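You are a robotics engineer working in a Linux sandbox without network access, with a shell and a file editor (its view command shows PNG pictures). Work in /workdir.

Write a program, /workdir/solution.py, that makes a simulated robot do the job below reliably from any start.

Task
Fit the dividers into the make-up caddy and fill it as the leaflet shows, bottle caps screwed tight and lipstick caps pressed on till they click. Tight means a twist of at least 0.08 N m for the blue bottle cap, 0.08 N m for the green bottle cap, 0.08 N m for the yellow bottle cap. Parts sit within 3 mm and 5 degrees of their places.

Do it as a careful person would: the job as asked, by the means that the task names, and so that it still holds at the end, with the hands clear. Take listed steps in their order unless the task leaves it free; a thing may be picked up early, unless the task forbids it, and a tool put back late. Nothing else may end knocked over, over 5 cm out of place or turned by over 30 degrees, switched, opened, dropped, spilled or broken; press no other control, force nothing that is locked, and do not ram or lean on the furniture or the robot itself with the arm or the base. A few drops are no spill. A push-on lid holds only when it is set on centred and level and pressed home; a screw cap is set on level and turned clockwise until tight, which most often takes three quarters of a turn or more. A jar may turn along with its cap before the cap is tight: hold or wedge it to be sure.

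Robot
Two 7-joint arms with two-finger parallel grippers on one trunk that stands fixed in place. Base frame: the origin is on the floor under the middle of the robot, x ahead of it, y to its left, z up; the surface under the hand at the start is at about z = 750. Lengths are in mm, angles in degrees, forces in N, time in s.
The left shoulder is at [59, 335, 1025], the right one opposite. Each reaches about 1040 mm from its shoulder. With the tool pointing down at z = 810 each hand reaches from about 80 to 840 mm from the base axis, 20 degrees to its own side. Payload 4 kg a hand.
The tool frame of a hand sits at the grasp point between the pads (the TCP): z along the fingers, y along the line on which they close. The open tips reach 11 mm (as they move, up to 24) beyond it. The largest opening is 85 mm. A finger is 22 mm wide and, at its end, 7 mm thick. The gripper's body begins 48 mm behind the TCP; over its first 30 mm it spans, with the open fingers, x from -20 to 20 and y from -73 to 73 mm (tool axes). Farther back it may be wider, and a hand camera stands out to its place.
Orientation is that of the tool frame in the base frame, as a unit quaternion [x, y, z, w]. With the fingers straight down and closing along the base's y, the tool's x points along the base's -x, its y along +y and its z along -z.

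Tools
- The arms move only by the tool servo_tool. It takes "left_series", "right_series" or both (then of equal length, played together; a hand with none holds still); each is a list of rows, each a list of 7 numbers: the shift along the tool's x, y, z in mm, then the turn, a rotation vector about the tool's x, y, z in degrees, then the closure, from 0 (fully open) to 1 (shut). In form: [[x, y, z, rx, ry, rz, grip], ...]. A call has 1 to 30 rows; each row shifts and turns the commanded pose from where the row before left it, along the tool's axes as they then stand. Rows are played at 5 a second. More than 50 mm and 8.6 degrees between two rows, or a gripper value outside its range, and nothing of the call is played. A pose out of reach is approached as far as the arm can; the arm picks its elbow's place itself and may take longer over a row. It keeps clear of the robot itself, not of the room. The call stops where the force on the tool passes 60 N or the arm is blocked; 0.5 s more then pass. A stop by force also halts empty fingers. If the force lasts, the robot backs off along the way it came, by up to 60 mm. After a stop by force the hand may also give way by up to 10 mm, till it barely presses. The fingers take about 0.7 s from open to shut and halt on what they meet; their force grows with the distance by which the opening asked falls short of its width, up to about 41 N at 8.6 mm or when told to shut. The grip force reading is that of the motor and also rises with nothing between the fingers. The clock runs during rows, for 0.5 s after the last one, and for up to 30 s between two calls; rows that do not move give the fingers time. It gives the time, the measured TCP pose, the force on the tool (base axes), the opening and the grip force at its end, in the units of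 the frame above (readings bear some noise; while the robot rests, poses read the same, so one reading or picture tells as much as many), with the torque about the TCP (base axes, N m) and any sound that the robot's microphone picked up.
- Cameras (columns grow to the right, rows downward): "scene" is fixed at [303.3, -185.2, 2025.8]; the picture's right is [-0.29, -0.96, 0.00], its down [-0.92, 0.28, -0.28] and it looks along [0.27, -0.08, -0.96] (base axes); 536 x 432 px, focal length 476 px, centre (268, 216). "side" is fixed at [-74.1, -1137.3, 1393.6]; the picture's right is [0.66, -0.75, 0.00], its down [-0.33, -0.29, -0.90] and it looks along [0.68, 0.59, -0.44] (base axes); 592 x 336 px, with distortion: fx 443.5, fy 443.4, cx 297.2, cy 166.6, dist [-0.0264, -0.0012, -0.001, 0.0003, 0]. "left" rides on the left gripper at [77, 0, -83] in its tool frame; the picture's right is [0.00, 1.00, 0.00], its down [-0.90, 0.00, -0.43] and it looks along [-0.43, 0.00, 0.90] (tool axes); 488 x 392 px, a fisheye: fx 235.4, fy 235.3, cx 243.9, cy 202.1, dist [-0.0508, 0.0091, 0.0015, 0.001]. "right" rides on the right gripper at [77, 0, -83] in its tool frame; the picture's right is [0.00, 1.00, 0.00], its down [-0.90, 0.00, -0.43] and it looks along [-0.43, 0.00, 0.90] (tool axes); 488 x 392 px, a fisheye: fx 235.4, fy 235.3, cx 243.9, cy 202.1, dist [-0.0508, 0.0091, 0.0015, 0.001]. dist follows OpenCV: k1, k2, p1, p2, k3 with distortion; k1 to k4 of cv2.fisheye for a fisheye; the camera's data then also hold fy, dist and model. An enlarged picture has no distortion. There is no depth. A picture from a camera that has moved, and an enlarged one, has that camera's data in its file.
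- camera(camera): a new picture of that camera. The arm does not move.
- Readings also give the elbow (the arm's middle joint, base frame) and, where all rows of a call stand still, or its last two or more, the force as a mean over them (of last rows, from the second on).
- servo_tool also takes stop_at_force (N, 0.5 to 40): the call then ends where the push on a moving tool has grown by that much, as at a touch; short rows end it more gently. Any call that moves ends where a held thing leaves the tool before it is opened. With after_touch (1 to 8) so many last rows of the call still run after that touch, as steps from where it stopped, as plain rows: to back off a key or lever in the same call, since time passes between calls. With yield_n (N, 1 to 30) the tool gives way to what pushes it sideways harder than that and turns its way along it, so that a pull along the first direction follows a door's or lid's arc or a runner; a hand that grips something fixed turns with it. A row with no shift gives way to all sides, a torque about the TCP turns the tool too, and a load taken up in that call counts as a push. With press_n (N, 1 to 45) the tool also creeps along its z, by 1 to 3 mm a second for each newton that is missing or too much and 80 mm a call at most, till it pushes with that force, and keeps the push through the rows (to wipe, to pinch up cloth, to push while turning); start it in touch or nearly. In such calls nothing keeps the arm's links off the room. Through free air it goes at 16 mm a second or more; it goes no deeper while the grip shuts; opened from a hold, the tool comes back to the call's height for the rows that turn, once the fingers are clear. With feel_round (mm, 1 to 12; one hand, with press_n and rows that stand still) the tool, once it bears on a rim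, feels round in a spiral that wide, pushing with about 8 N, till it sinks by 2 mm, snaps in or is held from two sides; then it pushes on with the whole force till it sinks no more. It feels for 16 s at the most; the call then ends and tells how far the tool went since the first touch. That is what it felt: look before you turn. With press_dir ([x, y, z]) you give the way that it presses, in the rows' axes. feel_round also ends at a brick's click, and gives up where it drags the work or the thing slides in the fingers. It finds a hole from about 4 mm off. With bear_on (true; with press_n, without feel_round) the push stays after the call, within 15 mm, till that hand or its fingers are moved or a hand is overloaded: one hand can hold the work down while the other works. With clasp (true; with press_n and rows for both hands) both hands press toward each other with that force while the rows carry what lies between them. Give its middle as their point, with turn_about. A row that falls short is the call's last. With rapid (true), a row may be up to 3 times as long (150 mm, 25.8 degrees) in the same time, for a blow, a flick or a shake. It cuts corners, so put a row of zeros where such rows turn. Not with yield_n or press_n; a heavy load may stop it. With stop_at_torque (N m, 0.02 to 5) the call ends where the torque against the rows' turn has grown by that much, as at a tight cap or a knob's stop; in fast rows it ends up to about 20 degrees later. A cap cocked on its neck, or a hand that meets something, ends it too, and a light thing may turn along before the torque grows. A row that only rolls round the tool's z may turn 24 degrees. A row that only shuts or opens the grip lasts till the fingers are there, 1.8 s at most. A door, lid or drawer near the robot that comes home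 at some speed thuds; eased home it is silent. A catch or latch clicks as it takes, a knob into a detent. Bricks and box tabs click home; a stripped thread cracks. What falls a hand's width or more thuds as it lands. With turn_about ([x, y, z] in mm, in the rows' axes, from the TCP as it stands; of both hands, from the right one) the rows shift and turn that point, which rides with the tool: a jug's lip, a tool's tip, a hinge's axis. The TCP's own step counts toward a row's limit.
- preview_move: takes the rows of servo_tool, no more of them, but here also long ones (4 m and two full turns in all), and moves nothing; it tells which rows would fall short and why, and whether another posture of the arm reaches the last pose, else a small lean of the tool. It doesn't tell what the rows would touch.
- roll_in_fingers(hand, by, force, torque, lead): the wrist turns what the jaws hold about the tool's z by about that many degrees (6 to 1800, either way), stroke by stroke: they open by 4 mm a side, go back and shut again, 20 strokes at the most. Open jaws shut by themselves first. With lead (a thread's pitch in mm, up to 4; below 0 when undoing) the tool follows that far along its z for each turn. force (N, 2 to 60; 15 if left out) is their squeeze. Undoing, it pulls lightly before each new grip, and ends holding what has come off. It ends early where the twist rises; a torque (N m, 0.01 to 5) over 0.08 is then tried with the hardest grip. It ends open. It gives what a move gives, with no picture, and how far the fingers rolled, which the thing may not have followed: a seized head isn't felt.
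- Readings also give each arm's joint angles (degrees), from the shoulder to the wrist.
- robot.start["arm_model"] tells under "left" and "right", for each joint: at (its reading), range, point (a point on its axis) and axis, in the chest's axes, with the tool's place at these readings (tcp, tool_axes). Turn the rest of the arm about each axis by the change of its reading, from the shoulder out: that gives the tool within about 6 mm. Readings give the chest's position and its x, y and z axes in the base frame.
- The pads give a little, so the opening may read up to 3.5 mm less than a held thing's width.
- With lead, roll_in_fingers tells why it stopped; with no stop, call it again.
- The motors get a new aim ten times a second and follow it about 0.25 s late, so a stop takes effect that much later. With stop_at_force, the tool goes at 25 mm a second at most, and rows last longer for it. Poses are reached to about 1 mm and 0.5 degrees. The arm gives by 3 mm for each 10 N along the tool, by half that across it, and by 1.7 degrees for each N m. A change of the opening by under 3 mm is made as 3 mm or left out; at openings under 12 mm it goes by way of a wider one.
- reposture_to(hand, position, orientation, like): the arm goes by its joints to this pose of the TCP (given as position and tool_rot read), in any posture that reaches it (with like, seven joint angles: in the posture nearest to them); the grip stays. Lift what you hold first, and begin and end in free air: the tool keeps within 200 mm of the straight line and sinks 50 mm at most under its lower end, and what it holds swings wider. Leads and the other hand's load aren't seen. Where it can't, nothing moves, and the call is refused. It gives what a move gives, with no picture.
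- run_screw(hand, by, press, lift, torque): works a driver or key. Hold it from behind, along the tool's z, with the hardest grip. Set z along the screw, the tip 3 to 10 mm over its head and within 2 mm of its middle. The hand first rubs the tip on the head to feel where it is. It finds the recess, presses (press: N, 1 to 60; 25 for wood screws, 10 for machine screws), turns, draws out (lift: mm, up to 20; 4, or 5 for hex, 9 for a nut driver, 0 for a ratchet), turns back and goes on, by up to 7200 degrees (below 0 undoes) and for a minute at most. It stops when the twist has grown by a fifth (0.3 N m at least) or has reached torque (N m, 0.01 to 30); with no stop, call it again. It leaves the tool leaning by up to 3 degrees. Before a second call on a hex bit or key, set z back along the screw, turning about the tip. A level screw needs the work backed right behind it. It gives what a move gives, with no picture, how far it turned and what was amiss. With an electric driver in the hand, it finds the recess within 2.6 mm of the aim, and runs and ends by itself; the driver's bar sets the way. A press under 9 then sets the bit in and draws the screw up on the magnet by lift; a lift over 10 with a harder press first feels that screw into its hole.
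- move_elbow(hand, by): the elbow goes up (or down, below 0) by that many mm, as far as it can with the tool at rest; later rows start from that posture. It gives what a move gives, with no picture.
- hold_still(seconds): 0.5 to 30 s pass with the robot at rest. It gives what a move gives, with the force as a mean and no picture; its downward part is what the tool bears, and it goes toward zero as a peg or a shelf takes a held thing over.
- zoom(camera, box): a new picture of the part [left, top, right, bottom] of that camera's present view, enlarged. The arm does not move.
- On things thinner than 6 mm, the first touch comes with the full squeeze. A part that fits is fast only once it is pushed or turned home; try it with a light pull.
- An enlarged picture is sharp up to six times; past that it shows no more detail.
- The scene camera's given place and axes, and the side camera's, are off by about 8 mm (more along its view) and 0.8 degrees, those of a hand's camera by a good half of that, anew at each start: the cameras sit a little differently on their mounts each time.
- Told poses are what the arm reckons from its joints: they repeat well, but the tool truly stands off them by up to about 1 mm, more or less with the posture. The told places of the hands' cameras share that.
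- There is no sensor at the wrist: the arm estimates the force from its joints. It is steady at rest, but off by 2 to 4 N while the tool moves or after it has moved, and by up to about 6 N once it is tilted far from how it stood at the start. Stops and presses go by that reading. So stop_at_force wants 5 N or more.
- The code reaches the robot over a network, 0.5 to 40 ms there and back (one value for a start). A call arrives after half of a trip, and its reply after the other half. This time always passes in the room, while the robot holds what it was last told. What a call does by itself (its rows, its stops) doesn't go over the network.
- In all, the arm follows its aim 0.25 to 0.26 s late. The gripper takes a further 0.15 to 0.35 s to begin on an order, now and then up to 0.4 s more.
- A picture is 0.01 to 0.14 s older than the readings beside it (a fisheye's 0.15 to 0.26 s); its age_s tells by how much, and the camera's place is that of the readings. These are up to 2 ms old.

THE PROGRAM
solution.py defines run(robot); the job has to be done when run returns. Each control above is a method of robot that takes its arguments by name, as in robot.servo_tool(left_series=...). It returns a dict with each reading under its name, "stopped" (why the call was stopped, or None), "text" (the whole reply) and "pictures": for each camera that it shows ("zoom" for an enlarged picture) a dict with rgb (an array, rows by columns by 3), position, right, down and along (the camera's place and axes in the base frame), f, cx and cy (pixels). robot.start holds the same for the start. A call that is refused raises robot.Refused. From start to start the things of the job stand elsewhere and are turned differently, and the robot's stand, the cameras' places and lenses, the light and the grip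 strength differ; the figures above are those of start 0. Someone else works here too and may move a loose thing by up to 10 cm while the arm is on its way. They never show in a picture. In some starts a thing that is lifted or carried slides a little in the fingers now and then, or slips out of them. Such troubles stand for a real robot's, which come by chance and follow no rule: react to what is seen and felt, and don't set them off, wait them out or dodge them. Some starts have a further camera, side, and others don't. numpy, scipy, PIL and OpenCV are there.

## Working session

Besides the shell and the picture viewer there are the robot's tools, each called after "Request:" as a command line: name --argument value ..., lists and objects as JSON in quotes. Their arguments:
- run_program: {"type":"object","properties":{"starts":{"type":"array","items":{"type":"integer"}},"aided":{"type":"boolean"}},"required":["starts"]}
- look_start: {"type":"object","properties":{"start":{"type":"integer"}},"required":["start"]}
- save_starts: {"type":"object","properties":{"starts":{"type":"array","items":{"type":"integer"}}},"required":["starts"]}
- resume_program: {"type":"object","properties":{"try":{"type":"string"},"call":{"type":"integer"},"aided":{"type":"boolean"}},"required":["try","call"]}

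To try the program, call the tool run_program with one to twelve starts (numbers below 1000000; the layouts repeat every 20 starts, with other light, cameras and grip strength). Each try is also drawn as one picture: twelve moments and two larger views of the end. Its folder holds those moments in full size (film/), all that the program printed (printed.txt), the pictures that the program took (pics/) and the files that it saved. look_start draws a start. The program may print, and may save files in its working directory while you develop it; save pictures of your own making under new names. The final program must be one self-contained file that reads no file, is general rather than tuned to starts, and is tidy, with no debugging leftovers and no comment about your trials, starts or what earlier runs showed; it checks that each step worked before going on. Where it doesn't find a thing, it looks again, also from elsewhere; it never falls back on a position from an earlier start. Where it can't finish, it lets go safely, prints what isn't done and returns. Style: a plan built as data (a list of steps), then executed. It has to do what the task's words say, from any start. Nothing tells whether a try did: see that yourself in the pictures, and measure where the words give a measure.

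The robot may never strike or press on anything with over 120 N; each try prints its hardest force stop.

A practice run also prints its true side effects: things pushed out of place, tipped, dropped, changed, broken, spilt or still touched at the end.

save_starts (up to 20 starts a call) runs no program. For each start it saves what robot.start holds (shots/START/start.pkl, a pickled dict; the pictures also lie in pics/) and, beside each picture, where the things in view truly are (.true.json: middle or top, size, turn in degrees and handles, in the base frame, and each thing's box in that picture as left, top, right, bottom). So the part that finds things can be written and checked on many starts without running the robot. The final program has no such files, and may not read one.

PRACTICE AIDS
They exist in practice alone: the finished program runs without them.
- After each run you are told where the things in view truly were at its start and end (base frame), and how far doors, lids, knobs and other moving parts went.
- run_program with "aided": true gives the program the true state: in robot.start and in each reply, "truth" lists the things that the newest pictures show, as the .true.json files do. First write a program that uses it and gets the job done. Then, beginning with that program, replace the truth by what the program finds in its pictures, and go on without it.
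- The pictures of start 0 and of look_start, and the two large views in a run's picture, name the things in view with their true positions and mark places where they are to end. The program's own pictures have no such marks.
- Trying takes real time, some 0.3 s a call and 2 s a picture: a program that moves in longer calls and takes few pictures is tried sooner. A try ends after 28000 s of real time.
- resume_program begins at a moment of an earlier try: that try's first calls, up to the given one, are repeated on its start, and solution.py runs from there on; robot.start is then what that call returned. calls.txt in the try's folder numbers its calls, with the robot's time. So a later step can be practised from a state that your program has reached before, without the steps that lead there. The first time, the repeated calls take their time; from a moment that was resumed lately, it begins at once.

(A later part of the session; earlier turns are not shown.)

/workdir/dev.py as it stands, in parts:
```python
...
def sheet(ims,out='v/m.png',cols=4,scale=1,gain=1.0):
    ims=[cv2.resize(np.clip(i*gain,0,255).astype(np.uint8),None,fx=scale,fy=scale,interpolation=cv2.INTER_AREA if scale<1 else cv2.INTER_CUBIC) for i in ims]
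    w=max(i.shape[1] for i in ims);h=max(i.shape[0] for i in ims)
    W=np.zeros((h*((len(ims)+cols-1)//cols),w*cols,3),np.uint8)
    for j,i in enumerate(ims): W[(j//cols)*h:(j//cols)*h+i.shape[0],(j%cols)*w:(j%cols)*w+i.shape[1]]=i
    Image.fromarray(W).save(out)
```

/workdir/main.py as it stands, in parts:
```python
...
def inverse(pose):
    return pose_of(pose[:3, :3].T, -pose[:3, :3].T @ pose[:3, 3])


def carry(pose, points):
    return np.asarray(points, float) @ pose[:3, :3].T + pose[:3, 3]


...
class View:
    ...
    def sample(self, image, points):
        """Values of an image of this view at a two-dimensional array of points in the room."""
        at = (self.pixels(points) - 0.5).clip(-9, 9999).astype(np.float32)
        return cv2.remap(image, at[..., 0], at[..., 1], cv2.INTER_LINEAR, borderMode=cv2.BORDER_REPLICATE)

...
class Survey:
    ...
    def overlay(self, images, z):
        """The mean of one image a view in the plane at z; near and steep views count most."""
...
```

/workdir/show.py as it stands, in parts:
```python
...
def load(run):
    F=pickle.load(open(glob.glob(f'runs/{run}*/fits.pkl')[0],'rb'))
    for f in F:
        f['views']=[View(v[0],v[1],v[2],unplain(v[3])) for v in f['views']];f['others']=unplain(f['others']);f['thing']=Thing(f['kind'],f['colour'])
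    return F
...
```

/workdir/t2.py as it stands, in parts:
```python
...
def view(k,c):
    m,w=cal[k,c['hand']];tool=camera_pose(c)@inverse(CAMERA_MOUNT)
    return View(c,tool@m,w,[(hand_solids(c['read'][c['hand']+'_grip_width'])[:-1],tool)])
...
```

```bash
cd /workdir && cat src/c_search.py src/d_arm.py
```

```text
# ------------------------------------------------------------------ searching the desk

class Mat:
    """The rectangle of the mat."""

    def __init__(self, corners):
        (x, y), size, angle = cv2.minAreaRect(np.float32(corners))
        if abs(wrap(angle, 180)) > 45:
            size, angle = size[::-1], angle + 90
        self.pose, self.half = shift(x, y, MAT_Z) @ turn(z=wrap(angle, 180)), np.array(size) / 2

    def overhang(self, points):
        """How far points lie beyond the far or side edges, where the furnishings stand."""
        local = carry(inverse(self.pose), points)
        beyond = np.maximum(local[..., 0] - self.half[0], abs(local[..., 1]) - self.half[1])
        return np.minimum(beyond, local[..., 0] + self.half[0]).clip(0)

    def margin(self, point):
        """How far a point lies inside the edge, below zero off the mat."""
        return np.min(self.half - abs(carry(inverse(self.pose), point)[:2]))

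    def support(self, point):
        return MAT_Z if self.margin(point) > 0 else DESK_Z


class Survey:
    """Several wide views laid over each other in level slices above the desk."""

    CELL = 3.0
    GRID = np.stack(np.meshgrid(np.arange(240, 960, CELL), np.arange(-600, 552, CELL), indexing="ij"), -1)
    HEIGHTS = np.array([755.0, 765.0, 775.0, 785.0, 795.0, 808.0, 821.0])

    def __init__(self, views, mat=None):
        self.views, self.slices, self.votes = views, {}, {}
        self.mat = mat or self.find_mat()

    def overlay(self, images, z):
        """The mean of one image a view in the plane at z; near and steep views count most."""
        if z not in self.slices:
            points = np.dstack([self.GRID, np.full(self.GRID.shape[:2], z)])
            self.slices[z] = []
            for view in self.views:
                coarse = points[1::3, 1::3]
                away = np.linalg.norm(coarse - view.eye, axis=2)
                weight = view.shows(coarse.reshape(-1, 3)).reshape(away.shape) * (200 / away) ** 3
                at = (view.pixels(points) - 0.5).clip(-9, 9999).astype(np.float32)
                self.slices[z].append((at, cv2.resize(weight.astype(np.float32), points.shape[1::-1])))
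        total = sum(cv2.remap(image, at, None, cv2.INTER_LINEAR) * weight
                    for image, (at, weight) in zip(images, self.slices[z]))
        return total / (0.01 + sum(weight for _, weight in self.slices[z]))

    def vote(self, colour, z):
        if (colour, z) not in self.votes:
            self.votes[colour, z] = self.overlay([view.colour_map(colour) for view in self.views], z)
        return self.votes[colour, z]

    def find_mat(self):
        mask = cv2.morphologyEx(np.uint8(self.vote("mat", self.HEIGHTS[0]) > 0.45), cv2.MORPH_OPEN, np.ones((5, 5)))
        count, labels, stats, _ = cv2.connectedComponentsWithStats(mask)
        if count < 2 or stats[1:, 4].max() * self.CELL ** 2 < 50000:
            return None
        return Mat(self.GRID[labels == 1 + np.argmax(stats[1:, 4])])

    def windows(self, image, cells, thing, z):
        """For each cell the square of an image round it that can hold the thing, as a row;
        and the points of such a square at the origin."""
        count = int(np.linalg.norm(thing.size) / 2 / self.CELL) + 4
        x, y = np.mgrid[-count:count + 1, -count:count + 1] * self.CELL
        rows = sliding_window_view(np.pad(np.float32(image), count), x.shape)[cells].reshape(-1, x.size)
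        return rows, np.c_[x.ravel(), y.ravel(), np.full(x.size, z)]

    @staticmethod
    def peaks(scores, places, poses, count):
        """The best few distinct poses from a table of scores by place and by orientation."""
        least, found = max(0.05, 0.4 * scores.max(initial=0)), []
        while len(found) < count and scores.max(initial=0) > least:
            i, k = np.unravel_index(np.argmax(scores), scores.shape)
            found.append(shift(*places[i]) @ poses[k])
            alike = [np.linalg.norm(rotation_vector(inverse(poses[k]) @ pose)) < 50 for pose in poses]
            scores[np.ix_(np.linalg.norm(places - places[i], axis=1) < 30, alike)] = 0
        return found

    def blobs(self, thing, attitude, foot, yaws):
        """Likely poses of a thing in one attitude: its colour fills the inside, but not a shell."""
        rest = attitude @ shift(*-thing.middle)
        poses = [turn(z=yaw) @ shift(z=foot - thing.lowest(rest)) @ rest for yaw in yaws]
        strongest = np.max([self.vote(thing.solids[-1].colour, z) for z in self.HEIGHTS], 0)
        cells = cv2.dilate(np.float32(strongest), np.ones((7, 7))) > 0.55
        cells &= self.mat.overhang(np.dstack([self.GRID, strongest])) < 130
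        scores, volume = 0, 1e-6
        for z in self.HEIGHTS:
            votes = sum(self.vote(colour, z) for colour in {solid.colour for solid in thing.solids})
            rows, points = self.windows(votes, cells, thing, z)
            local = np.vstack([carry(inverse(pose), points) for pose in poses])
            depth = thing.distance(local)
            inside = np.float32((depth < 0) & ~thing.labelled(local)).reshape(len(poses), -1)
            shell = np.float32((depth > 4) & (depth < 9) & (z > foot)).reshape(len(poses), -1)
            scores, volume = scores + rows @ inside.T - 0.8 * (rows * rows * rows) @ shell.T, volume + inside.sum(1)
        return self.peaks(scores / volume, self.GRID[cells], poses, 6)

    def rims(self, caddy):
        """Likely poses of the caddy: its rim is a rectangle of thin bright lines."""
        lights = [np.log(view.rgb.min(2) + 0.1) for view in self.views]
        ridges = [np.tanh(8 * (light - cv2.GaussianBlur(light, (0, 0), 3))) for light in lights]
        x, y = np.mgrid[-28:29, -28:29] * self.CELL
        points, found = np.c_[x.ravel(), y.ravel(), np.full(x.size, 30)], []
        for foot in (DESK_Z, MAT_Z):
            ridge, scores = self.overlay(ridges, foot + 36), []
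            poses = [shift(z=foot) @ turn(z=yaw) for yaw in range(0, 180, 4)]
            for pose in poses:
                walls = [np.float32(s.distance(points @ pose[:3, :3]) < 0).reshape(x.shape) for s in caddy.solids]
                sides = [cv2.filter2D(ridge, -1, wall / wall.sum()).ravel() for wall in walls]
                scores.append(np.mean(sides, 0) + np.min(sides, 0))
            found += self.peaks(np.transpose(scores), self.GRID.reshape(-1, 2), poses, 2)
        return found

    def candidates(self, thing, known):
        if thing.kind == "caddy":
            return self.rims(thing)
        if thing.kind == "full rack":
            return self.blobs(thing, np.eye(4), MAT_Z, range(0, 180, 6))
        if "divider" in thing.kind:
            grooves = [shift(*rack.centre[:2], MAT_Z + 6) @ turn(z=heading(rack.pose[:, 0])) @ shift(x) @ turn(z=90)
                       for rack in known if rack.kind == "rack" for x in GROOVES]
            return grooves + self.blobs(thing, turn(x=90), DESK_Z + 3, range(0, 180, 10))
        upright = self.blobs(thing, np.eye(4), MAT_Z - 2, range(0, 90, 15) if thing.kind == "bottle" else [0])
        return upright + self.blobs(thing, turn(x=90), DESK_Z + 2, range(0, 180 if "cap" in thing.kind else 360, 15))

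    def find(self, thing, known):
        """The best match for a thing that is not inside one of the known things, or None."""
        matches = []
        for pose in self.candidates(thing, known):
            centre = carry(pose, thing.middle)
            views = sorted((v for v in self.views if v.shows(centre[None])[0]), key=lambda v: v.grain(centre))[:5]
            if len(views) < 2:
                continue
            near = [other for other in known if np.linalg.norm(other.centre - centre) < 120]
            tilt = 1 if thing.kind in ("caddy", "full rack") else 12
            match, = fit([resting(thing, pose, (8, 8, 4, tilt, tilt, 15))], views,
                         [other.body() for other in near], (8, 6, 4, 2))
            centre = carry(match.pose, thing.middle)[None]
            if all(o.distance(carry(inverse(o.pose), centre))[0] > 8 for o in near if o.colour == thing.colour):
                matches.append(match)
        return max(matches, key=lambda match: match.score, default=None)


# ------------------------------------------------------------------ the arms

class Fault(Exception):
    """Something went wrong that another try may mend."""


DOWN = turn(y=180)  # fingers down, camera on the robot's side
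CLEAR_Z = 848.0  # whatever stays above this height passes over all the things


def tool_pose(position, yaw, lean=0.0):
    """Fingers down and turned by yaw, then leant so that they point towards the camera's side."""
    return shift(*position) @ turn(z=yaw) @ DOWN @ turn(y=lean)


def yaw_and_lean(pose):
    """Split a tool's orientation into a turn about the vertical and a level rotation vector."""
    lean = unit(np.cross(-UP, pose[:3, 2])) * angle_between(-UP, pose[:3, 2])
    return heading(-(turn(*-lean) @ pose)[:3, 0]), lean


class Arm:
    """One arm with its gripper and camera."""

    UPPER, FORE, WRIST = 420.8, 314.4, 309.0
    SPAN = 85.2

    def __init__(self, robot, name):
        self.robot, self.name = robot, name
        self.side = 1 if name == "left" else -1
        start = robot.start
        chest = pose_of(np.transpose(start["chest axes"]), start["chest position"])
        self.shoulder = carry(chest, start["arm_model"][name]["point"][1])
        self.lens = start["pictures"][name]
        self.mount, self.white = CAMERA_MOUNT, (1, 1, 1)
        self.closure, self.held, self.hold = 0.0, None, None
        self.note(start)

    def note(self, reply):
        """Take over the readings of a reply."""
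        self.reply, self.settled = reply, False
        rotation = Rotation.from_quat(reply[self.name + "_tool_rot"]).as_matrix()
        self.pose = pose_of(rotation, reply[self.name + "_position"])
        self.opening = max(reply[self.name + "_grip_width"], 0)
        if self.held:
            self.held.pose = self.pose @ self.hold

    # what the arm can reach

    def twist(self, pose):
        """Roughly the last joint's angle: zero with the camera facing away from the shoulder."""
        return wrap(yaw_and_lean(pose)[0] - heading(pose[:3, 3] - self.shoulder) - 180)

    def strain(self, pose):
        """How awkward a pose is for this arm; infinite out of reach."""
        wrist = pose[:3, 3] - self.WRIST * pose[:3, 2]
        span = np.linalg.norm(wrist - self.shoulder)
        if not 310 < span < 722 or wrist[0] < 200:
            return np.inf
        along = (wrist - self.shoulder) / span
        slope = np.arccos((span ** 2 + self.FORE ** 2 - self.UPPER ** 2) / (2 * span * self.FORE))
        forearm = along * np.cos(slope) - unit(UP - along * along[2]) * np.sin(slope)
        bend, twist = angle_between(forearm, pose[:3, 2]), abs(self.twist(pose))
        if bend > 104 or twist > 162:
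            return np.inf
        return max(span - 690, 0) / 30 + max(twist - 110, 0) / 50 + max(20 - bend, 0) / 10

    def raised(self, pose, opening, load=None):
        """That pose, lifted till the hand and its load (a thing and its hold) clear everything."""
        lowest = min(carry(pose, solid.points)[:, 2].min() for solid in hand_solids(round(opening)))
        if load:
            lowest = min(lowest, load[0].lowest(pose @ load[1]))
        return shift(z=max(CLEAR_Z - lowest, 0)) @ pose

    # moving

    def play(self, poses, **options):
        """Pass through these poses, one a row. Returns why the robot stopped early, or None."""
        rows = [[*step[:3, 3].tolist(), *rotation_vector(step).tolist(), self.closure]
                for step in (inverse(a) @ b for a, b in zip([self.pose] + poses, poses))]
        for k in range(0, len(rows), 30):
            self.note(self.robot.servo_tool(**{self.name + "_series": rows[k:k + 30]}, **options))
            if self.reply["stopped"]:
                return self.reply["stopped"]
        return None

    def way(self, start, goal, pace):
        """Poses along a straight way, with the yaw changing the way round that the wrist allows."""
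        (yaw, lean), (goal_yaw, goal_lean) = yaw_and_lean(start), yaw_and_lean(goal)
        twist = self.twist(start)
        if abs(twist) > 150:
            twist += 360 * round((-self.side * self.reply[self.name + "_joint angles"][6] - twist) / 360)
        swing = wrap(goal_yaw - yaw)
        if abs(swing) > 15:
            sweep = heading(goal[:3, 3] - self.shoulder) - heading(start[:3, 3] - self.shoulder)
            swing = self.twist(goal) - twist + sweep
        step = goal[:3, 3] - start[:3, 3]
        count = max(np.linalg.norm(step) / pace, (abs(swing) + np.linalg.norm(goal_lean - lean)) / 8.2, 1)
        return [shift(*start[:3, 3] + share * step) @ turn(*lean + share * (goal_lean - lean))
                @ turn(z=yaw + share * swing) @ DOWN for share in np.linspace(0, 1, int(np.ceil(count)) + 1)[1:]]

    def follow(self, poses):
        """Move through free air and make sure of arriving."""
        stopped = self.play(poses + poses[-1:])
        error = inverse(poses[-1]) @ self.pose
        if stopped or np.linalg.norm(error[:3, 3]) > 8 or np.linalg.norm(rotation_vector(error)) > 4:
            raise Fault(f"the {self.name} arm did not arrive ({stopped or 'out of reach'})")

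    def move(self, goal, pace=25):
        self.follow(self.way(self.pose, goal, pace))

    def travel(self, goal):
        """Go up, across above all things, and down to the goal."""
        load = (self.held, self.hold) if self.held else None
        pace = 30 if load else 40
        start, end = (self.raised(pose, self.opening, load) for pose in (self.pose, goal))
        poses = [self.raised(pose, self.opening, load) for pose in self.way(start, end, pace)]
        if start[2, 3] > self.pose[2, 3] + 1:
            poses = self.way(self.pose, start, 20) + [start] + poses
        if end[2, 3] > goal[2, 3] + 1:
            poses += [end] + self.way(end, goal, 20)
        self.follow(poses)

    def feel(self, goal, pace, force):
        """Move straight towards the goal till something pushes back. Returns whether it did."""
        return bool(self.play(self.way(self.pose, goal, pace), stop_at_force=force))

    def grip(self, opening):
        closure = float(np.clip(1 - opening / self.SPAN, 0, 1))
        if closure != self.closure:
            self.closure = closure
            self.play([self.pose])

    def let_go(self, opening):
        self.held = None
        self.grip(opening)

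    # looking

    def picture(self, box=None):
        if not self.settled:
            self.note(self.robot.hold_still(seconds=0.5))
        self.settled = True
        if box is None:
            picture = self.robot.camera(camera=self.name)["pictures"][self.name]
        else:
            picture = self.robot.zoom(camera=self.name, box=[int(edge) for edge in box])["pictures"]["zoom"]
        self.pose[:3, :3] = (camera_pose(picture) @ inverse(CAMERA_MOUNT))[:3, :3]
        return picture

    def look(self, points=None, at_load=False):
        """A wide view, or a close-up that holds these points."""
        box = None
        if points is not None:
            at = pixels_of(self.lens, carry(inverse(self.pose @ self.mount), points))
            half = np.clip(np.ptp(at, axis=0).max() / 2 + 14, 42, 190)
            middle = np.clip((at.min(0) + at.max(0)) / 2, half, np.array(self.lens["rgb"].shape[1::-1]) - half)
            box = np.r_[middle - half, middle + half]
        picture = self.picture(box)
        hands = [(hand_solids(round(self.opening))[:-1], self.pose.copy())]
        if self.held and not at_load:
            hands.append(self.held.body(self.pose @ self.hold))
        return View(picture, self.pose @ self.mount, self.white, hands)
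```

```bash
cd /workdir && cat src/e_grasp.py src/f_job.py
```

```text
# ------------------------------------------------------------------ choosing how to take and put

# A spot of the thing that comes between the pads, its width there, and the ways the pads may face.
Grip = namedtuple("Grip", "spot width yaws")
ANY_WAY, SQUARE_ON = range(0, 360, 15), range(0, 360, 90)
WORKING_GRIPS = {
    "caddy": [Grip((0, y, 24), 5, (0, 180)) for y in (-39.5, 39.5)]
    + [Grip((x, 14, 24), 5, (90, 270)) for x in (-66.5, 66.5)],
    "long divider": [Grip((0, 0, 27), 4, (0, 180))],
    "short divider": [Grip((13, 0, 27), 4, (0, 180))],
    "bottle": [Grip((0, 0, 50), 33, SQUARE_ON)],
    "bottle cap": [Grip((0, 0, 13), 26, ANY_WAY)],
    "lipstick": [Grip((0, 0, 50), 18, ANY_WAY)],
    "lipstick cap": [Grip((0, 0, 23), 23, ANY_WAY)]}
MOVING_GRIPS = {
    "bottle": [Grip((0, 0, z), 33, SQUARE_ON) for z in (42, 25)],
    "bottle cap": [Grip((0, 0, z), 26, ANY_WAY) for z in (12, 16)],
    "lipstick": [Grip((0, 0, 29), 23, ANY_WAY)],
    "lipstick cap": [Grip((0, 0, z), 23, ANY_WAY) for z in (20, 25)]}
PAD_INSET = 8.0  # from the fingertips back to the gripped spot
FINGER_GAP = 6.0  # between each pad and the thing on the way in and out

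# The arm, the tool's pose in the thing's frame, the width between the pads, the thing's new pose.
Transfer = namedtuple("Transfer", "arm grasp width goal")


def clearance(tool, opening, obstacles, mat):
    """The least distance of the hand in that pose from the desk and from the obstacles' points."""
    solids = hand_solids(round(opening))
    near = carry(inverse(tool), obstacles)
    near = near[np.linalg.norm(near - (0, 0, -45), axis=1) < 135]
    corners = carry(tool, np.vstack([solid.points for solid in solids]))
    lowest = corners[np.argmin(corners[:, 2])]
    floor = lowest[2] - (MAT_Z if mat.margin(lowest) > -15 else DESK_Z)
    return min([floor + 2] + [solid.distance(near).min(initial=99) for solid in solids])


def choose_transfer(arms, thing, grips, leans, goals, obstacles, mat, liking=lambda arm, tool: 0):
    """The easiest way to take a thing and to put it at one of the goals; None if there is none.

    Leans are turns of the hand about its closing line, away from straight along the thing."""
    options = []
    for arm, grip, lean in itertools.product(arms, grips, leans):
        for yaw in grip.yaws:
            grasp = tool_pose(grip.spot, yaw, lean) @ shift(z=PAD_INSET - fingertip(grip.width))
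            take, load = thing.pose @ grasp, (thing, inverse(grasp))
            cost = arm.strain(take) + angle_between(take[:3, 2], -UP) / 8
            if cost < np.inf and take[2, 2] < -0.3:
                cost += arm.strain(arm.raised(take, grip.width, load))
                reach_out = carry(take, [(105, 0, -80), (0, 60, -60), (0, -60, -60), (0, 0, -200)])
                cost += np.sum(mat.overhang(reach_out).max() - mat.overhang(thing.centre)).clip(0) / 40
                cost += np.linalg.norm(thing.centre - arm.shoulder) / 100
                if cost < np.inf:
                    options.append((cost, Transfer(arm, grasp, grip.width, None)))

    def crowding(tool, width):
        gap = clearance(tool, width + 2 * FINGER_GAP, obstacles, mat)
        return np.inf if gap < 1 else max(7 - gap, 0)

    best, known = (np.inf, None), {}
    for cost, (arm, grasp, width, _) in sorted(options, key=lambda option: option[0]):
        if cost > best[0]:
            break
        cost += crowding(thing.pose @ grasp, width)
        for goal in goals if cost < best[0] else ():
            put = goal @ grasp
            key = arm.name, (put.round(1) + 0.0).tobytes()
            if key not in known:
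                known[key] = arm.strain(put) + arm.strain(arm.raised(put, width, (thing, inverse(grasp))))
                if known[key] < np.inf:
                    known[key] += crowding(put, width) + liking(arm, put)
            if cost + known[key] < best[0]:
                best = cost + known[key], Transfer(arm, grasp, width, goal)
    return best[1]


# ------------------------------------------------------------------ the job

FLOOR = 8.0  # the caddy's floor above its foot
BOTTLES = {"blue": -44, "green": 0, "yellow": 44}  # places along the caddy
LIPSTICKS = {"red": -44, "orange": 0, "purple": 44}
THINGS = {"caddy": ("caddy", "cream"), "rack": ("rack", "wood"), "long divider": ("long divider", "pink"),
          "first short divider": ("short divider", "pink"), "second short divider": ("short divider", "pink"),
          **{f"{c} {kind}": (kind, c) for c in BOTTLES for kind in ("bottle", "bottle cap")},
          **{f"{c} {kind}": (kind, c) for c in LIPSTICKS for kind in ("lipstick", "lipstick cap")}}

# What is done, with which part, to which other thing, and the part's place in that thing's frame.
Step = namedtuple("Step", "action part base place")
PLAN = [
    Step("set_out", "caddy", None, None),
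    Step("slot_in", "long divider", "caddy", shift(0, -5, FLOOR)),
    Step("slot_in", "first short divider", "caddy", shift(-22, 0, FLOOR) @ turn(z=90)),
    Step("slot_in", "second short divider", "caddy", shift(22, 0, FLOOR) @ turn(z=90)),
    *[Step("stand_in", f"{c} bottle", "caddy", shift(x, 17, FLOOR)) for c, x in BOTTLES.items()],
    *[Step("screw_on", f"{c} bottle cap", f"{c} bottle", shift(z=63)) for c in BOTTLES],
    *[Step("stand_in", f"{c} lipstick", "caddy", shift(x, -22, FLOOR)) for c, x in LIPSTICKS.items()],
    *[Step("press_on", f"{c} lipstick cap", f"{c} lipstick", shift(z=40)) for c in LIPSTICKS]]

# Turns about its own axis that leave a thing as good as before.
SYMMETRY = {"caddy": (0, 180), "long divider": (0, 180), "short divider": (0,), "bottle": SQUARE_ON}
WORK_X = 365.0  # the free strip of desk in front of the mat, where both arms reach straight down
LEANS = (0, 8, -8, 16, -16)


class Job:
    """What is known of the desk, and the ways of handling the things on it."""

    def __init__(self, robot):
        self.arms = [Arm(robot, "left"), Arm(robot, "right")]
        self.things = {name: Thing(*what) for name, what in THINGS.items()}
        self.caddy = self.things["caddy"]
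        self.mat, self.out = None, set(self.arms)

    def use(self, arm):
        """Make room for this arm by parking the other."""
        for other in self.out - {arm}:
            other.travel(tool_pose((370, 340 * other.side, 930), 130 * other.side))
        self.out = {arm} - {None}
        return arm

    def others(self, *things):
        return [t for t in self.things.values() if t.pose is not None and t not in things
                and not any(t is arm.held for arm in self.arms)]

    def bodies_near(self, thing):
        return [t.body() for t in self.others(thing) if np.linalg.norm(t.centre - thing.centre) < 130]

    def set_pose(self, thing, pose):
        """Record a thing's pose; what is fitted to it goes along."""
        thing.pose = pose
        for other in self.things.values():
            if other.base is thing:
                self.set_pose(other, pose @ other.place)

    # looking

    def calibrate_cameras(self):
        for arm in self.arms:
            self.use(arm).grip(Arm.SPAN)
            for x, y in ((350, 100), (330, 160), (370, 60)):
                arm.travel(tool_pose((x, y * arm.side, 830), 90 * arm.side, 33))
                match, arm.white = calibrate(arm.picture((124, 192, 364, 382)))
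                arm.mount = match.pose
                if match.score > 0.8:
                    break
            else:
                raise Fault(f"the {arm.name} camera cannot be calibrated")

    def survey(self):
        """Wide views of the whole mat, first from in front and then from above."""
        views = []
        for arm in self.arms[::-1]:
            self.use(arm).grip(Arm.SPAN)
            for y in (230, 60):
                arm.travel(tool_pose((480, y * arm.side - 20, 960), 30 * arm.side, -20))
                views.append(arm.look())
        self.mat = self.mat or Survey(views).mat
        if self.mat is None:
            raise Fault("the mat is not to be seen")
        for arm in self.arms:
            self.use(arm)
            for y in (80, 260):
                x, y, _ = carry(self.mat.pose, (-30, y * arm.side, 0))
                arm.travel(tool_pose((x, y, 960), 180, 15))
                views.append(arm.look())
        return Survey(views, self.mat if len(self.others()) else None)

    def find_all(self):
        survey = self.survey()
        self.mat = survey.mat
        for name, thing in self.things.items():
            match = survey.find(Thing("full rack", "wood") if name == "rack" else thing, self.others(thing))
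            if match and match.score > 0.35:
                thing.pose = match.pose
                self.settle(thing)

    def settle(self, thing):
        """Take a thing that stands well on the mat or well off it to be exactly upright."""
        foot = thing.pose[:3, 3]
        height = MAT_Z + 6 if "divider" in thing.kind else self.mat.support(foot)
        level_ground = thing.size[0] > 50 or abs(self.mat.margin(foot)) > 0.7 * thing.size[0]
        thing.steady = thing.tilt < 13 and level_ground and abs(foot[2] - height) < 5
        if thing.steady:
            thing.pose = shift(*thing.centre[:2], height) @ turn(z=heading(thing.pose[:, 0]))

    def measure(self, thing, views, spread, reaches=(5, 2.5, 1.2), least=0.5):
        """Fit a resting thing afresh."""
        match, = fit([resting(thing, spread=spread)], views, self.bodies_near(thing), reaches)
        if match.score < least:
            raise Fault(f"the {thing} is not where it was")
        self.set_pose(thing, match.pose)

    def vantage(self, point, eye):
        """The arm and pose that best bring a camera to eye, looking at the point."""
        options = []
        for arm, yaw, lean in itertools.product(self.arms, range(0, 360, 20), range(-15, 50, 15)):
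            tool = tool_pose((0, 0, 0), yaw, lean)
            tool = arm.raised(shift(*eye - carry(tool, CAMERA_MOUNT[:3, 3])) @ tool, arm.opening)
            aside = angle_between(carry(inverse(tool @ CAMERA_MOUNT), point), np.array([0, -0.25, 1]))
            change = np.linalg.norm(rotation_vector(inverse(arm.pose) @ tool))
            options.append((arm.strain(tool) + (aside / 18) ** 2 + change / 60 + 2 * (arm not in self.out), arm, tool))
        cost, arm, tool = min(options, key=lambda option: option[0])
        if cost == np.inf:
            raise Fault("no camera can be brought there")
        return arm, tool

    def close_up(self, thing, offset):
        arm, tool = self.vantage(thing.centre, thing.centre + offset)
        self.use(arm).travel(tool)
        return arm.look(carry(thing.pose, thing.corners))

    def orient(self, thing, offsets):
        """Find out which way round a caddy or a divider stands."""
        views = []
        for offset in offsets:
            views.append(self.close_up(thing, thing.pose[:3, :3] @ offset))
            self.measure(thing, views[::-1], (4, 4, 0.5, 0.5, 0.5, 3))
            pose = right_way_round(thing, views, self.bodies_near(thing))
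            if pose is not None:
                return self.set_pose(thing, pose)
        raise Fault(f"cannot tell which way round the {thing} is")

    # taking and putting

    def plan(self, thing, grips, leans, goals, **options):
        obstacles = np.vstack([carry(other.pose, other.skin) for other in self.others(thing)])
        return choose_transfer(self.arms, thing, grips[thing.kind], leans, goals, obstacles, self.mat, **options)

    def take(self, thing, transfer):
        arm, opening = self.use(transfer.arm), transfer.width + 2 * FINGER_GAP
        arm.grip(opening)
        tool = thing.pose @ transfer.grasp
        tips = carry(tool, [(x, 0, fingertip(opening)) for x in (-11, 11)])[:, 2].min()
        rise = carry(thing.pose, thing.skin)[:, 2].max() + 10 - tips
        arm.travel(shift(z=rise) @ tool)
        view = arm.look(carry(thing.pose, thing.corners))
        self.measure(thing, [view], (5, 5, 0.7, 0.5, 0.5, 5))
        tool = thing.pose @ transfer.grasp
        arm.move(shift(z=rise) @ tool)
        if arm.feel(tool, 5, 10):
            raise Fault(f"the fingers met something on the way to the {thing}")
        arm.grip(transfer.width - 9)
        if abs(arm.opening - transfer.width) > 3.5:
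            raise Fault(f"the {thing} is not between the fingers")
        hold = inverse(arm.pose) @ thing.pose
        pinch = inverse(transfer.grasp)
        arm.held, arm.hold = thing, shift(hold[0, 3] - pinch[0, 3], 0, hold[2, 3] - pinch[2, 3]) @ pinch
        arm.move(shift(z=25) @ arm.pose, 8)

    def check_load(self, arm):
        """Measure how the thing lies in the fingers."""
        thing = arm.held
        view = arm.look(carry(thing.pose, thing.corners), at_load=True)
        guess = Guess(thing, arm.pose @ arm.hold, arm.pose @ shift(z=12), (2, 0.3, 2, 0.4, 3, 0.4))
        match, = fit([guess], [view], (), (4, 2, 1, 0.7))
        if match.score < 0.5:
            raise Fault(f"the {thing} has shifted in the fingers")
        arm.hold, thing.pose = inverse(arm.pose) @ match.pose, match.pose

    def release(self, arm):
        arm.let_go(arm.opening + 2 * FINGER_GAP)
        arm.move(arm.raised(arm.pose, arm.opening), 12)

    def put_down(self, arm, goal):
        thing = arm.held
        arm.travel(shift(z=14) @ goal @ inverse(arm.hold))
        self.check_load(arm)
        arm.move(shift(z=6) @ goal @ inverse(arm.hold))
        arm.feel(shift(z=-4) @ goal @ inverse(arm.hold), 1.5, 6)
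        self.release(arm)
        self.set_pose(thing, goal)
        self.settle(thing)

    def bring_near(self, thing):
        """Stand a thing on the free desk, from where it can be taken straight from above."""
        spots = [shift(WORK_X, y, DESK_Z) for y in (170, -170)]
        goals = [spot @ turn(z=yaw) for spot in spots for yaw in range(0, 360, 30)]
        transfer = self.plan(thing, MOVING_GRIPS, range(-70, 71, 10), goals)
        if transfer is None:
            raise Fault(f"there is no way to take the {thing}")
        self.take(thing, transfer)
        self.put_down(transfer.arm, transfer.goal)

    def fetch(self, part, base, place, leans, rise, **options):
        """Take a part and hold it lined up above its place. Returns the arm and the tool's goal."""
        def plan():
            goals = [base.pose @ place @ turn(z=yaw) for yaw in SYMMETRY.get(part.kind, ANY_WAY)]
            return self.plan(part, WORKING_GRIPS, leans, goals, **options) if part.steady else None

        transfer = plan()
        if transfer is None:
            self.bring_near(part)
            transfer = plan()
        if transfer is None:
            raise Fault(f"there is no way to take the {part}")
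        arm, place = transfer.arm, inverse(base.pose) @ transfer.goal
        self.take(part, transfer)

        def goal():
            return base.pose @ place @ inverse(arm.hold)

        spread = (5, 5, 0.3, 0.1, 0.1, 5)
        arm.travel(arm.raised(shift(*goal()[:2, 0] * -55) @ goal(), arm.opening, (part, arm.hold)))
        first = arm.look(carry(base.pose, base.corners))
        self.measure(base, [first], spread)
        arm.travel(shift(z=rise) @ goal())
        self.check_load(arm)
        self.measure(base, [arm.look(carry(base.pose, base.corners)), first], spread, (2, 1))
        arm.move(shift(z=rise - 4) @ goal())
        part.place = place
        return arm, goal()

    def leave(self, arm, base):
        part = arm.held
        self.release(arm)
        part.base = base
        self.set_pose(base, base.pose)
        views = [arm.look(carry(self.caddy.pose, self.caddy.corners))]
        views.append(arm.look(carry(part.pose, part.corners)))
        arm.travel(shift(*arm.pose[:2, 1] * 60 - arm.pose[:2, 0] * 40) @ arm.pose)
        views.append(arm.look(carry(part.pose, part.corners)))
        self.measure(self.caddy, views, (3, 3, 0.3, 0.1, 0.1, 3), (3, 1.5, 1))
        match, = fit([resting(part, spread=(3, 3, 3, 2, 2, 5))], views[1:], self.bodies_near(part), (4, 2, 1))

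    # the steps

    def set_out(self, caddy, *_):
        goals = [shift(WORK_X, 0, DESK_Z) @ turn(z=yaw) for yaw in (90, 270)]
        transfer = self.plan(caddy, WORKING_GRIPS, LEANS + (24, -24), goals)
        if transfer is None:
            raise Fault("there is no way to take the caddy")
        self.take(caddy, transfer)
        self.put_down(transfer.arm, transfer.goal)
        self.orient(caddy, [(20, 0, 170), (-40, 0, 170), (70, 0, 170)])

    def slot_in(self, divider, caddy, place):
        if divider.kind == "short divider":
            side = -np.sign(divider.pose[1, 1])
            self.orient(divider, [(0, side * 110, 150), (20, side * 130, 140)])
        arm, goal = self.fetch(divider, caddy, place, LEANS, 44)
        arm.feel(shift(z=-4) @ goal, 2, 10)
        if arm.pose[2, 3] - goal[2, 3] > 12:
            raise Fault(f"the {divider} does not go in")
        self.leave(arm, caddy)

    def stand_in(self, part, caddy, place):
        arm, goal = self.fetch(part, caddy, place, LEANS[:3], 46)
        arm.feel(shift(z=6) @ goal, 5, 10)
        arm.feel(shift(z=-4) @ goal, 1.5, 6)
        if arm.pose[2, 3] - goal[2, 3] > 12:
            raise Fault(f"the {part} does not go in")
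        self.leave(arm, caddy)

    def screw_on(self, cap, bottle, place):
        arm, goal = self.fetch(cap, bottle, place, [0], 22, liking=lambda arm, tool: (150 - arm.twist(tool)) / 30)
        arm.feel(shift(z=-2) @ goal, 1.5, 6)
        raise Fault("todo")

    def press_on(self, cap, lipstick, place):
        arm, goal = self.fetch(cap, lipstick, place, [0], 41)
        raise Fault("todo")


def run(robot):
    job = Job(robot)
    job.calibrate_cameras()
    job.find_all()
    for step in PLAN:
        getattr(job, step.action)(job.things[step.part], job.things.get(step.base), step.place)
```

```bash
cd /workdir && cat tail.py show.py draw.py dev.py tr.py mont.py
```

```text
# ==== development logging
import pickle, time, traceback
np.set_printoptions(precision=1, suppress=True, linewidth=200)
LOG, FITS, JOBS, TRUTH, NCALL = [], [], [], {}, [0]
def log(*a): LOG.append(f"[{NCALL[0]}] " + " ".join(str(round(float(x), 2)) if isinstance(x, (float, np.floating)) else str(x) for x in a))
def tname(t): return {'caddy':'cream make-up caddy','bottle':t.colour+' lotion bottle','long divider':'long pink divider','short divider':'short pink divider'}.get(t.kind,str(t))
class Spy:
    def __init__(s, r): s.r, s.start, s.Refused = r, r.start, r.Refused
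    def __getattr__(s, name):
        def call(**kw):
            o = getattr(s.r, name)(**kw); NCALL[0] += 1
            if 'truth' in o: TRUTH['now'] = o['truth']
            if name in ('servo_tool', 'roll_in_fingers', 'reposture_to'):
                h = kw.get('hand') or [k for k in kw if k.endswith('series')][0][:-7]
                opt = {k: v for k, v in kw.items() if not k.endswith('series')}
                extra = [l for l in o['text'].split('\n') if not l.startswith(('left_', 'right_', 'time', 'chest')) and 'joints allow' not in l]
                extra = [l.replace('; the commanded pose now lies on the row\'s line, as far along as the tool got', '').replace('the force on the tool changed by as much as was asked', 'touch') for l in extra]
                log('  ', h[0], len(kw.get(h + '_series', [])), opt or '', 't', o['time'], np.array(o[h + '_position']), 'F', np.array(o[h + '_ft_force']), 'Mz', o[h + '_moment'][2], 'w', o[h + '_grip_width'], o[h + '_grasp_force'], 'j7', o[h + '_joint angles'][6], ' | '.join(extra)[:260])
            return o
        return call
_fit = fit
def fit(guesses, views, others=(), reaches=(6, 3, 1.5, 1), **kw):
    out = _fit(guesses, views, others, reaches, **kw)
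    g, m = guesses[0], out[0]
    if not views[0].wide and g.thing.kind != 'fingers':
        t = g.thing; c = carry(m.pose, t.middle); d = inverse(g.frame) @ m.pose @ inverse(g.pose) @ g.frame
        tt = [x for x in TRUTH.get('now', []) if x['name'] == tname(t)]
        x = min(tt, key=lambda x: np.linalg.norm(c - x['centre'])) if tt else None
        log('fit', len(FITS), t, 'views', len(views), 'score', m.score, 'moved', d[:3, 3], rotation_vector(d), 'at', c, *(('err', c - x['centre'], 'tilt', x['tilt']) if x else ()))
        keep = lambda v: (dict(v.lens), v.pose, v.white, v.hands)
        FITS.append(dict(kind=t.kind, colour=t.colour, guess=g[1:], pose=m.pose, score=m.score, views=[VIEWS.setdefault(id(v), (v, keep(v)))[1] for v in views], others=list(others), reaches=reaches, truth=x))
    return out
VIEWS = {}
_vi = View.__init__
def vi(s, picture, pose, white, hands=()): _vi(s, picture, pose, white, hands); s.white = white
View.__init__ = vi
def trace(cls, name):
    f = getattr(cls, name)
    def g(s, *a, **k):
        if cls is Job and not JOBS: JOBS.append(s)
        log(name, *[x for x in a if isinstance(x, (Thing, str))], 'cpu', round(time.process_time()))
        o = f(s, *a, **k)
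        if name == 'plan': log('  plan ->', o and (o.arm.name, 'lean', round(angle_between((a[0].pose @ o.grasp)[:3, 2], -UP)), 'twist', round(o.arm.twist(a[0].pose @ o.grasp)), round(o.arm.twist(o.goal @ o.grasp))))
        return o
    setattr(cls, name, g)
for n in TRACE if 'TRACE' in dir() else 'calibrate_cameras find_all plan take put_down bring_near set_out slot_in stand_in screw_on press_on orient'.split(): trace(Job, n)
_run = run
def plain(o):
    if isinstance(o, Solid): return dict(o.__dict__)
    if isinstance(o, (list, tuple)): return [plain(x) for x in o]
    return o
def run(robot):
    try: _run(Spy(robot))
    except Exception: print(traceback.format_exc()[-700:]); log(traceback.format_exc())
    finally:
        open('log.txt', 'w').write('\n'.join(LOG))
        for f in FITS: f['others'] = plain(f['others']); f['views'] = [(v[0], v[1], v[2], plain(v[3])) for v in f['views']]
        pickle.dump(FITS, open('fits.pkl', 'wb'))
        if JOBS: pickle.dump(dict(things={n: {k: v for k, v in t.__dict__.items() if k in ('pose', 'place', 'steady')} for n, t in JOBS[0].things.items()}, arms=[(a.mount, a.white) for a in JOBS[0].arms]), open('state.pkl', 'wb'))
"""show.py run i j k ...: overlay of logged fits"""
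import sys,pickle,glob
from draw import *
def unplain(b):
    out=[]
    for solids,pose in b:
        ss=[]
        for d in solids: s=Solid.__new__(Solid);s.__dict__.update(d);ss.append(s)
        out.append((ss,pose))
    return out
def load(run):
    F=pickle.load(open(glob.glob(f'runs/{run}*/fits.pkl')[0],'rb'))
    for f in F:
        f['views']=[View(v[0],v[1],v[2],unplain(v[3])) for v in f['views']];f['others']=unplain(f['others']);f['thing']=Thing(f['kind'],f['colour'])
    return F
if __name__=='__main__':
    F=load(sys.argv[1]);ims=[]
    for a in sys.argv[2:]:
        i,_,k=a.partition('.');f=F[int(i)];im=overlay(f['views'][int(k or 0)],[f['thing']],[f['pose']],others=f['others'])
        cv2.putText(im,f"{a} {f['score']:.2f}",(4,16),0,.5,(255,255,0));ims.append(im)
    sheet(ims,cols=min(4,len(ims)) if len(ims)!=6 else 3,scale=.85)
from main import *
from dev import sheet
def overlay(view,things,poses=None,scale=1,gain=150,others=(),crop=None):
    im=np.clip(view.rgb*gain,0,255).astype(np.uint8)
    im=cv2.resize(im,None,fx=scale,fy=scale,interpolation=cv2.INTER_CUBIC)
    poses=poses or [t.pose for t in things]
    placed=[t.body(p) for t,p in zip(things,poses)]+list(others)
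    for t,p in zip(things,poses):
        for s in t.solids:
            P,N=visible_outline(view,s,p,placed)
            if len(P)<3: continue
            g=view.edges(P,N,1,s.colour,t.labelled(carry(inverse(p),P)));ok=abs(g)<.4+.6*view.grain(P)
            for u,o in zip(view.pixels(P)*scale,ok): cv2.circle(im,(int(u[0]*16-8),int(u[1]*16-8)),14,(0,255,255) if o else (255,0,255),-1,cv2.LINE_AA,4)
    if crop is not None:
        u=view.pixels(crop[0][None])[0]*scale;r=crop[1]
        im=cv2.getRectSubPix(im,(2*r,2*r),(float(u[0]),float(u[1])))
    return im
import json,cv2,numpy as np
from PIL import Image
def load(f):
    d=json.load(open(f[:-4]+'.json'))
    for k in ('position','right','down','along','dist'):
        if k in d: d[k]=np.array(d[k],float)
    d['rgb']=np.array(Image.open(f).convert('RGB'))
    return d
def proj(c,P):
    d=np.asarray(P,float)-c['position']; x,y,z=d@c['right'],d@c['down'],d@c['along']
    if c.get('model')=='fisheye':
        r=np.hypot(x,y)+1e-9;th=np.arctan2(r,z);k=c['dist'];td=th*(1+k[0]*th**2+k[1]*th**4+k[2]*th**6+k[3]*th**8)
        return np.stack([c['cx']+c['f']*td*x/r,c['cy']+c['fy']*td*y/r],-1)
    return np.stack([c['cx']+c['f']*x/z,c['cy']+c['f']*y/z],-1)
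def rect(c,o,ex,ey,w,h,s):
    u,v=np.meshgrid((np.arange(int(w*s))+.5)/s-w/2,(np.arange(int(h*s))+.5)/s-h/2)
    P=np.array(o)+u[...,None]*np.array(ex)+v[...,None]*np.array(ey)
    m=proj(c,P).astype(np.float32)
    return cv2.remap(c['rgb'],m[...,0]-.5,m[...,1]-.5,cv2.INTER_CUBIC)
def grid(im,s,step=10,gain=1.6):
    im=np.clip(im*gain,0,255).astype(np.uint8).copy();h,w=im.shape[:2]
    for k in range(-30,31):
        x=int(w/2+k*step*s);y=int(h/2+k*step*s)
        for yy in range(0,h,6): 
            if 0<=x<w: im[yy,x]=(0,255,255) if k else (255,0,0)
        for xx in range(0,w,6): 
            if 0<=y<h: im[y,xx]=(0,255,255) if k else (255,0,0)
    return im
import pickle,glob
def logs(pat): return {f.split('/')[1]:pickle.load(open(f,'rb')) for f in sorted(glob.glob(f'runs/{pat}/log.pkl'))}
def sheet(ims,out='v/m.png',cols=4,scale=1,gain=1.0):
    ims=[cv2.resize(np.clip(i*gain,0,255).astype(np.uint8),None,fx=scale,fy=scale,interpolation=cv2.INTER_AREA if scale<1 else cv2.INTER_CUBIC) for i in ims]
    w=max(i.shape[1] for i in ims);h=max(i.shape[0] for i in ims)
    W=np.zeros((h*((len(ims)+cols-1)//cols),w*cols,3),np.uint8)
    for j,i in enumerate(ims): W[(j//cols)*h:(j//cols)*h+i.shape[0],(j%cols)*w:(j%cols)*w+i.shape[1]]=i
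    Image.fromarray(W).save(out)
import json,pickle,numpy as np
def truth(i):
    T={}
    for c in ['scene','left','right','side']:
        try: f=json.load(open(f'/workdir/shots/{i}/pics/000_{c}.true.json'))
        except FileNotFoundError: continue
        for t in f['things']:
            T[(t['name'],tuple(t['centre']))]=t
    return list(T.values())
import sys
from PIL import Image, ImageDraw
def mont(files,out,cols=3,scale=1.0,label=True):
    ims=[Image.open(f).convert('RGB') for f in files]
    ims=[im.resize((int(im.width*scale),int(im.height*scale)),Image.LANCZOS) if scale!=1 else im for im in ims]
    w=max(i.width for i in ims);h=max(i.height for i in ims)
    rows=(len(ims)+cols-1)//cols
    W=Image.new('RGB',(w*cols,h*rows))
    for j,(im,f) in enumerate(zip(ims,files)):
        if label: ImageDraw.Draw(im).text((2,2),f.split('/')[-1],fill=(255,255,0))
        W.paste(im,((j%cols)*w,(j//cols)*h))
    W.save(out)
if __name__=='__main__':
    mont(sys.argv[4:],sys.argv[1],int(sys.argv[2]),float(sys.argv[3]))
```

```bash
cd /workdir && grep 'fit\|stop\|plan ->' runs/014_start0/log.txt | cut -c1-220; ls runs; ls runs/014_start0 runs/014_start0/pics | head -80
```

```text
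[34]   plan -> ('right', 'lean', 0, 'twist', 65, 39)
[38] fit 0 cream caddy views 1 score 0.97 moved [0.8 0.1 0. ] [-0.1  0.2  0. ] at [613.1  -8.1 775. ] err [ 0.1 -0.1  0. ] tilt 0
[40]    r 7 {'stop_at_force': 10} t 83.8 [574.2 -13.9 796.3] F [-1.2  1.1  1.2] Mz 0.28 w 16.8 0.0 j7 41.1 
[45] fit 1 cream caddy views 1 score 0.94 moved [-0.6 -0.2  1.4] [ 0.1 -0.1  0.1] at [365.1  -0.5 781.2] err [ 0.1 -0.5 -0.8] tilt 0
[47]    r 7 {'stop_at_force': 6} t 95.9 [325.5  -0.  790.4] F [-1.8 -0.3 -2.2] Mz 0.22 w 5.0 39.1 j7 1.4 stopped in row 7 (right hand): touch
[52] fit 2 cream caddy views 1 score 0.89 moved [-0.2  1.   0.2] [ 0.1 -0.   0.2] at [364.8   1.  769.2] err [-0.2 -0.   0.2] tilt 0
[52]   plan -> ('left', 'lean', 8, 'twist', 4, -43)
[57] fit 3 pink long divider views 1 score 0.97 moved [-0.2 -0.5 -0.2] [-0.1 -0.1  0.1] at [755.8 247.  779.8] err [-0.2 -0.  -0.2] tilt 0
[59]    l 6 {'stop_at_force': 10} t 112.7 [753.9 246.7 804.8] F [ 1.9 -1.   1.2] Mz -0.02 w 15.8 0.1 j7 -5.2 
[64] fit 4 cream caddy views 1 score 0.9 moved [-0.4 -0.6 -0.1] [-0. -0. -0.] at [364.5   0.4 769.2] err [-0.5 -0.6  0.2] tilt 0
[67] fit 5 pink long divider views 1 score 1.0 moved [0.9 0.1 0.3] [-0.1 -0.9  0.3] at [369.4  -0.5 819.3] err [-0.6 -0.5 -0.7] tilt 1
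[68] fit 6 cream caddy views 2 score 0.94 moved [-0.1  0.3  0.2] [-0.1 -0.  -0. ] at [364.4   0.7 769.4] err [-0.6 -0.3  0.4] tilt 0
[70]    l 23 {'stop_at_force': 10} t 130.9 [369.3   3.4 800.9] F [-0.6 -0.4  7.7] Mz -0.17 w 4.0 37.3 j7 30.4 
[78] fit 7 cream caddy views 3 score 0.95 moved [-0.3 -0.1 -0.2] [-0.2  0.   0.1] at [364.1   0.6 769.3] err [-0.9 -0.4  0.3] tilt 0
[78] fit 8 pink long divider views 2 score 0.77 moved [ 0.1  0.5 -0.5] [0.1 0.4 0.2] at [369.2   1.2 775.7] err [-0.8 -0.8 -0.3] tilt 0
[81] fit 9 pink short divider views 1 score 0.93 moved [ 0.5  0.3 -0.1] [-0.1 -0.1  0.4] at [751.3 151.1 779.9] err [-0.7  0.1 -0.1] tilt 0
[81]   plan -> ('left', 'lean', 8, 'twist', 12, -129)
[84] fit 10 pink short divider views 1 score 0.88 moved [1.3 0.  0. ] [ 0.  0. -0.] at [752.7 151.2 780. ] err [ 0.7  0.2 -0. ] tilt 0
[86]    l 6 {'stop_at_force': 10} t 150.3 [763.5 150.2 805.1] F [ 1.8 -0.2 -1.5] Mz -0.08 w 15.8 0.1 j7 -14.9 
[91] fit 11 cream caddy views 1 score 0.94 moved [-0.1  0.  -0.1] [-0. -0. -0.] at [364.    0.7 769.1] err [-1.  -0.3  0.1] tilt 0
[94] fit 12 pink short divider views 1 score 0.87 moved [-0.5 -0.   0. ] [-0.   0.2 -0. ] at [364.2 -21.6 820. ] err [-1.8  0.4 -0. ] tilt 0
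[95] fit 13 cream caddy views 2 score 0.93 moved [ 0.2  0.  -0.1] [-0. -0. -0.] at [364.2   0.7 769. ] err [-0.8 -0.3  0. ] tilt 0
[97]    l 23 {'stop_at_force': 10} t 170.2 [352.  -21.7 801.3] F [-1.1  1.2 11.5] Mz -0.01 w 4.0 37.0 j7 103.2 
[105] fit 14 cream caddy views 3 score 0.94 moved [-0.1  0.  -0.1] [0. 0. 0.] at [364.2   0.7 768.9] err [-0.8 -0.3 -0.1] tilt 0
[105] fit 15 pink short divider views 2 score 0.52 moved [0.9 0.  1.2] [ 0.4 -0.1  0. ] at [365.1 -21.3 777.2] err [ 0.1 -0.3  1.2] tilt 0
[109] fit 16 pink short divider views 1 score 0.94 moved [ 1.1 -0.7 -0.1] [0.  0.1 0.7] at [754.5 198.9 779.9] err [ 0.5 -0.1 -0.1] tilt 0
[109]   plan -> ('left', 'lean', 8, 'twist', 8, -133)
[113] fit 17 pink short divider views 1 score 0.92 moved [ 0.6  0.  -0. ] [-0.  0. -0.] at [755.1 198.9 779.9] err [ 1.1 -0.1 -0.1] tilt 0
[115]    l 6 {'stop_at_force': 10} t 199.1 [765.6 198.8 805. ] F [ 0.9 -0.9  0. ] Mz -0.14 w 15.8 0.1 j7 -10.3 
[120] fit 18 cream caddy views 1 score 0.93 moved [ 0.1 -0.3  0. ] [ 0. -0.  0.] at [364.2   0.4 769. ] err [-0.8 -0.6 -0. ] tilt 0
[123] fit 19 pink short divider views 1 score 0.68 moved [ 0.7 -0.  -0.4] [-0.1  0.  -0.2] at [363.8  22.7 820.9] err [-2.2 -0.3  0.9] tilt 0
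[124] fit 20 cream caddy views 2 score 0.93 moved [0.1 0.4 0. ] [ 0.  0. -0.] at [364.4   0.8 769. ] err [-0.6 -0.2 -0. ] tilt 0
[126]    l 22 {'stop_at_force': 10} t 216.4 [353.9  22.1 830.5] F [ 0.8 -0.2  0.5] Mz -0.06 w 4.0 36.7 j7 106.6 stopped in row 9 (left hand): touch
002_start1
003_start0
004_start0
005_start0
006_start0
007_start0
008_start0
009_start11
009_start15
009_start2
011_start10
011_start12
011_start13
011_start17
011_start21
011_start5
011_start7
011_start8
012_start0
013_start0
014_start0
runs/014_start0:
calls.txt
film
film.png
fits.pkl
log.txt
pics
printed.txt
solution.py
state.pkl

runs/014_start0/pics:
000_left.json
000_left.png
000_right.json
000_right.png
000_scene.json
000_scene.png
000_side.json
000_side.png
005_zoom.json
005_zoom.png
010_zoom.json
010_zoom.png
014_right.json
014_right.png
017_right.json
017_right.png
022_left.json
022_left.png
026_left.json
026_left.png
030_left.json
030_left.png
033_left.json
033_left.png
038_right.json
038_right.png
042_right.json
042_right.png
048_zoom.json
048_zoom.png
057_zoom.json
057_zoom.png
065_zoom.json
065_zoom.png
071_zoom.json
071_zoom.png
080_zoom.json
080_zoom.png
083_zoom.json
083_zoom.png
084_zoom.json
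084_zoom.png
091_zoom.json
091_zoom.png
092_zoom.json
092_zoom.png
096_zoom.json
096_zoom.png
099_zoom.json
099_zoom.png
103_zoom.json
103_zoom.png
111_zoom.json
111_zoom.png
114_zoom.json
114_zoom.png
115_zoom.json
115_zoom.png
122_zoom.json
122_zoom.png
123_zoom.json
123_zoom.png
126_zoom.json
126_zoom.png
131_zoom.json
131_zoom.png
136_zoom.json
136_zoom.png
```

```bash
cd /workdir && cat > rect.py <<'E'
from show import *
def face(view,pose,ex,ez,o,w,h,s=8,gain=170):
    u,v=np.meshgrid((np.arange(int(w*s))+.5)/s-w/2,h/2-(np.arange(int(h*s))+.5)/s)
    P=carry(pose,np.array(o)+u[...,None]*np.array(ex)+v[...,None]*np.array(ez))
    im=np.clip(view.sample(view.rgb,P)*gain,0,255).astype(np.uint8)
    for k in range(-20,21):
        x=int(w/2*s+k*5*s);y=int(h/2*s+k*5*s)
        if 0<=x<im.shape[1]: im[::8,x]=(0,255,255) if k else (255,0,0)
        if 0<=y<im.shape[0]: im[y,::8]=(0,255,255) if k else (255,0,0)
    return im
E
cat > t6.py <<'E'
from rect import *
F=load('014');ims=[]
for i in (9,16):
    f=F[i];v=f['views'][0];p=f['pose'].copy()
    p[:3,3]=np.array(f['truth']['centre'])-p[:3,2]*18
    s=np.sign(carry(inverse(p),v.eye)[1])
    ims.append(face(v,p,(1,0,0),(0,0,1),(0,2*s,18),90,50))
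for i in (12,19):
    f=F[i];ims.append(overlay(f['views'][0],[f['thing']],[f['pose']]))
sheet(ims,cols=2)
E
python3 t6.py
```

```text
(no output)
```

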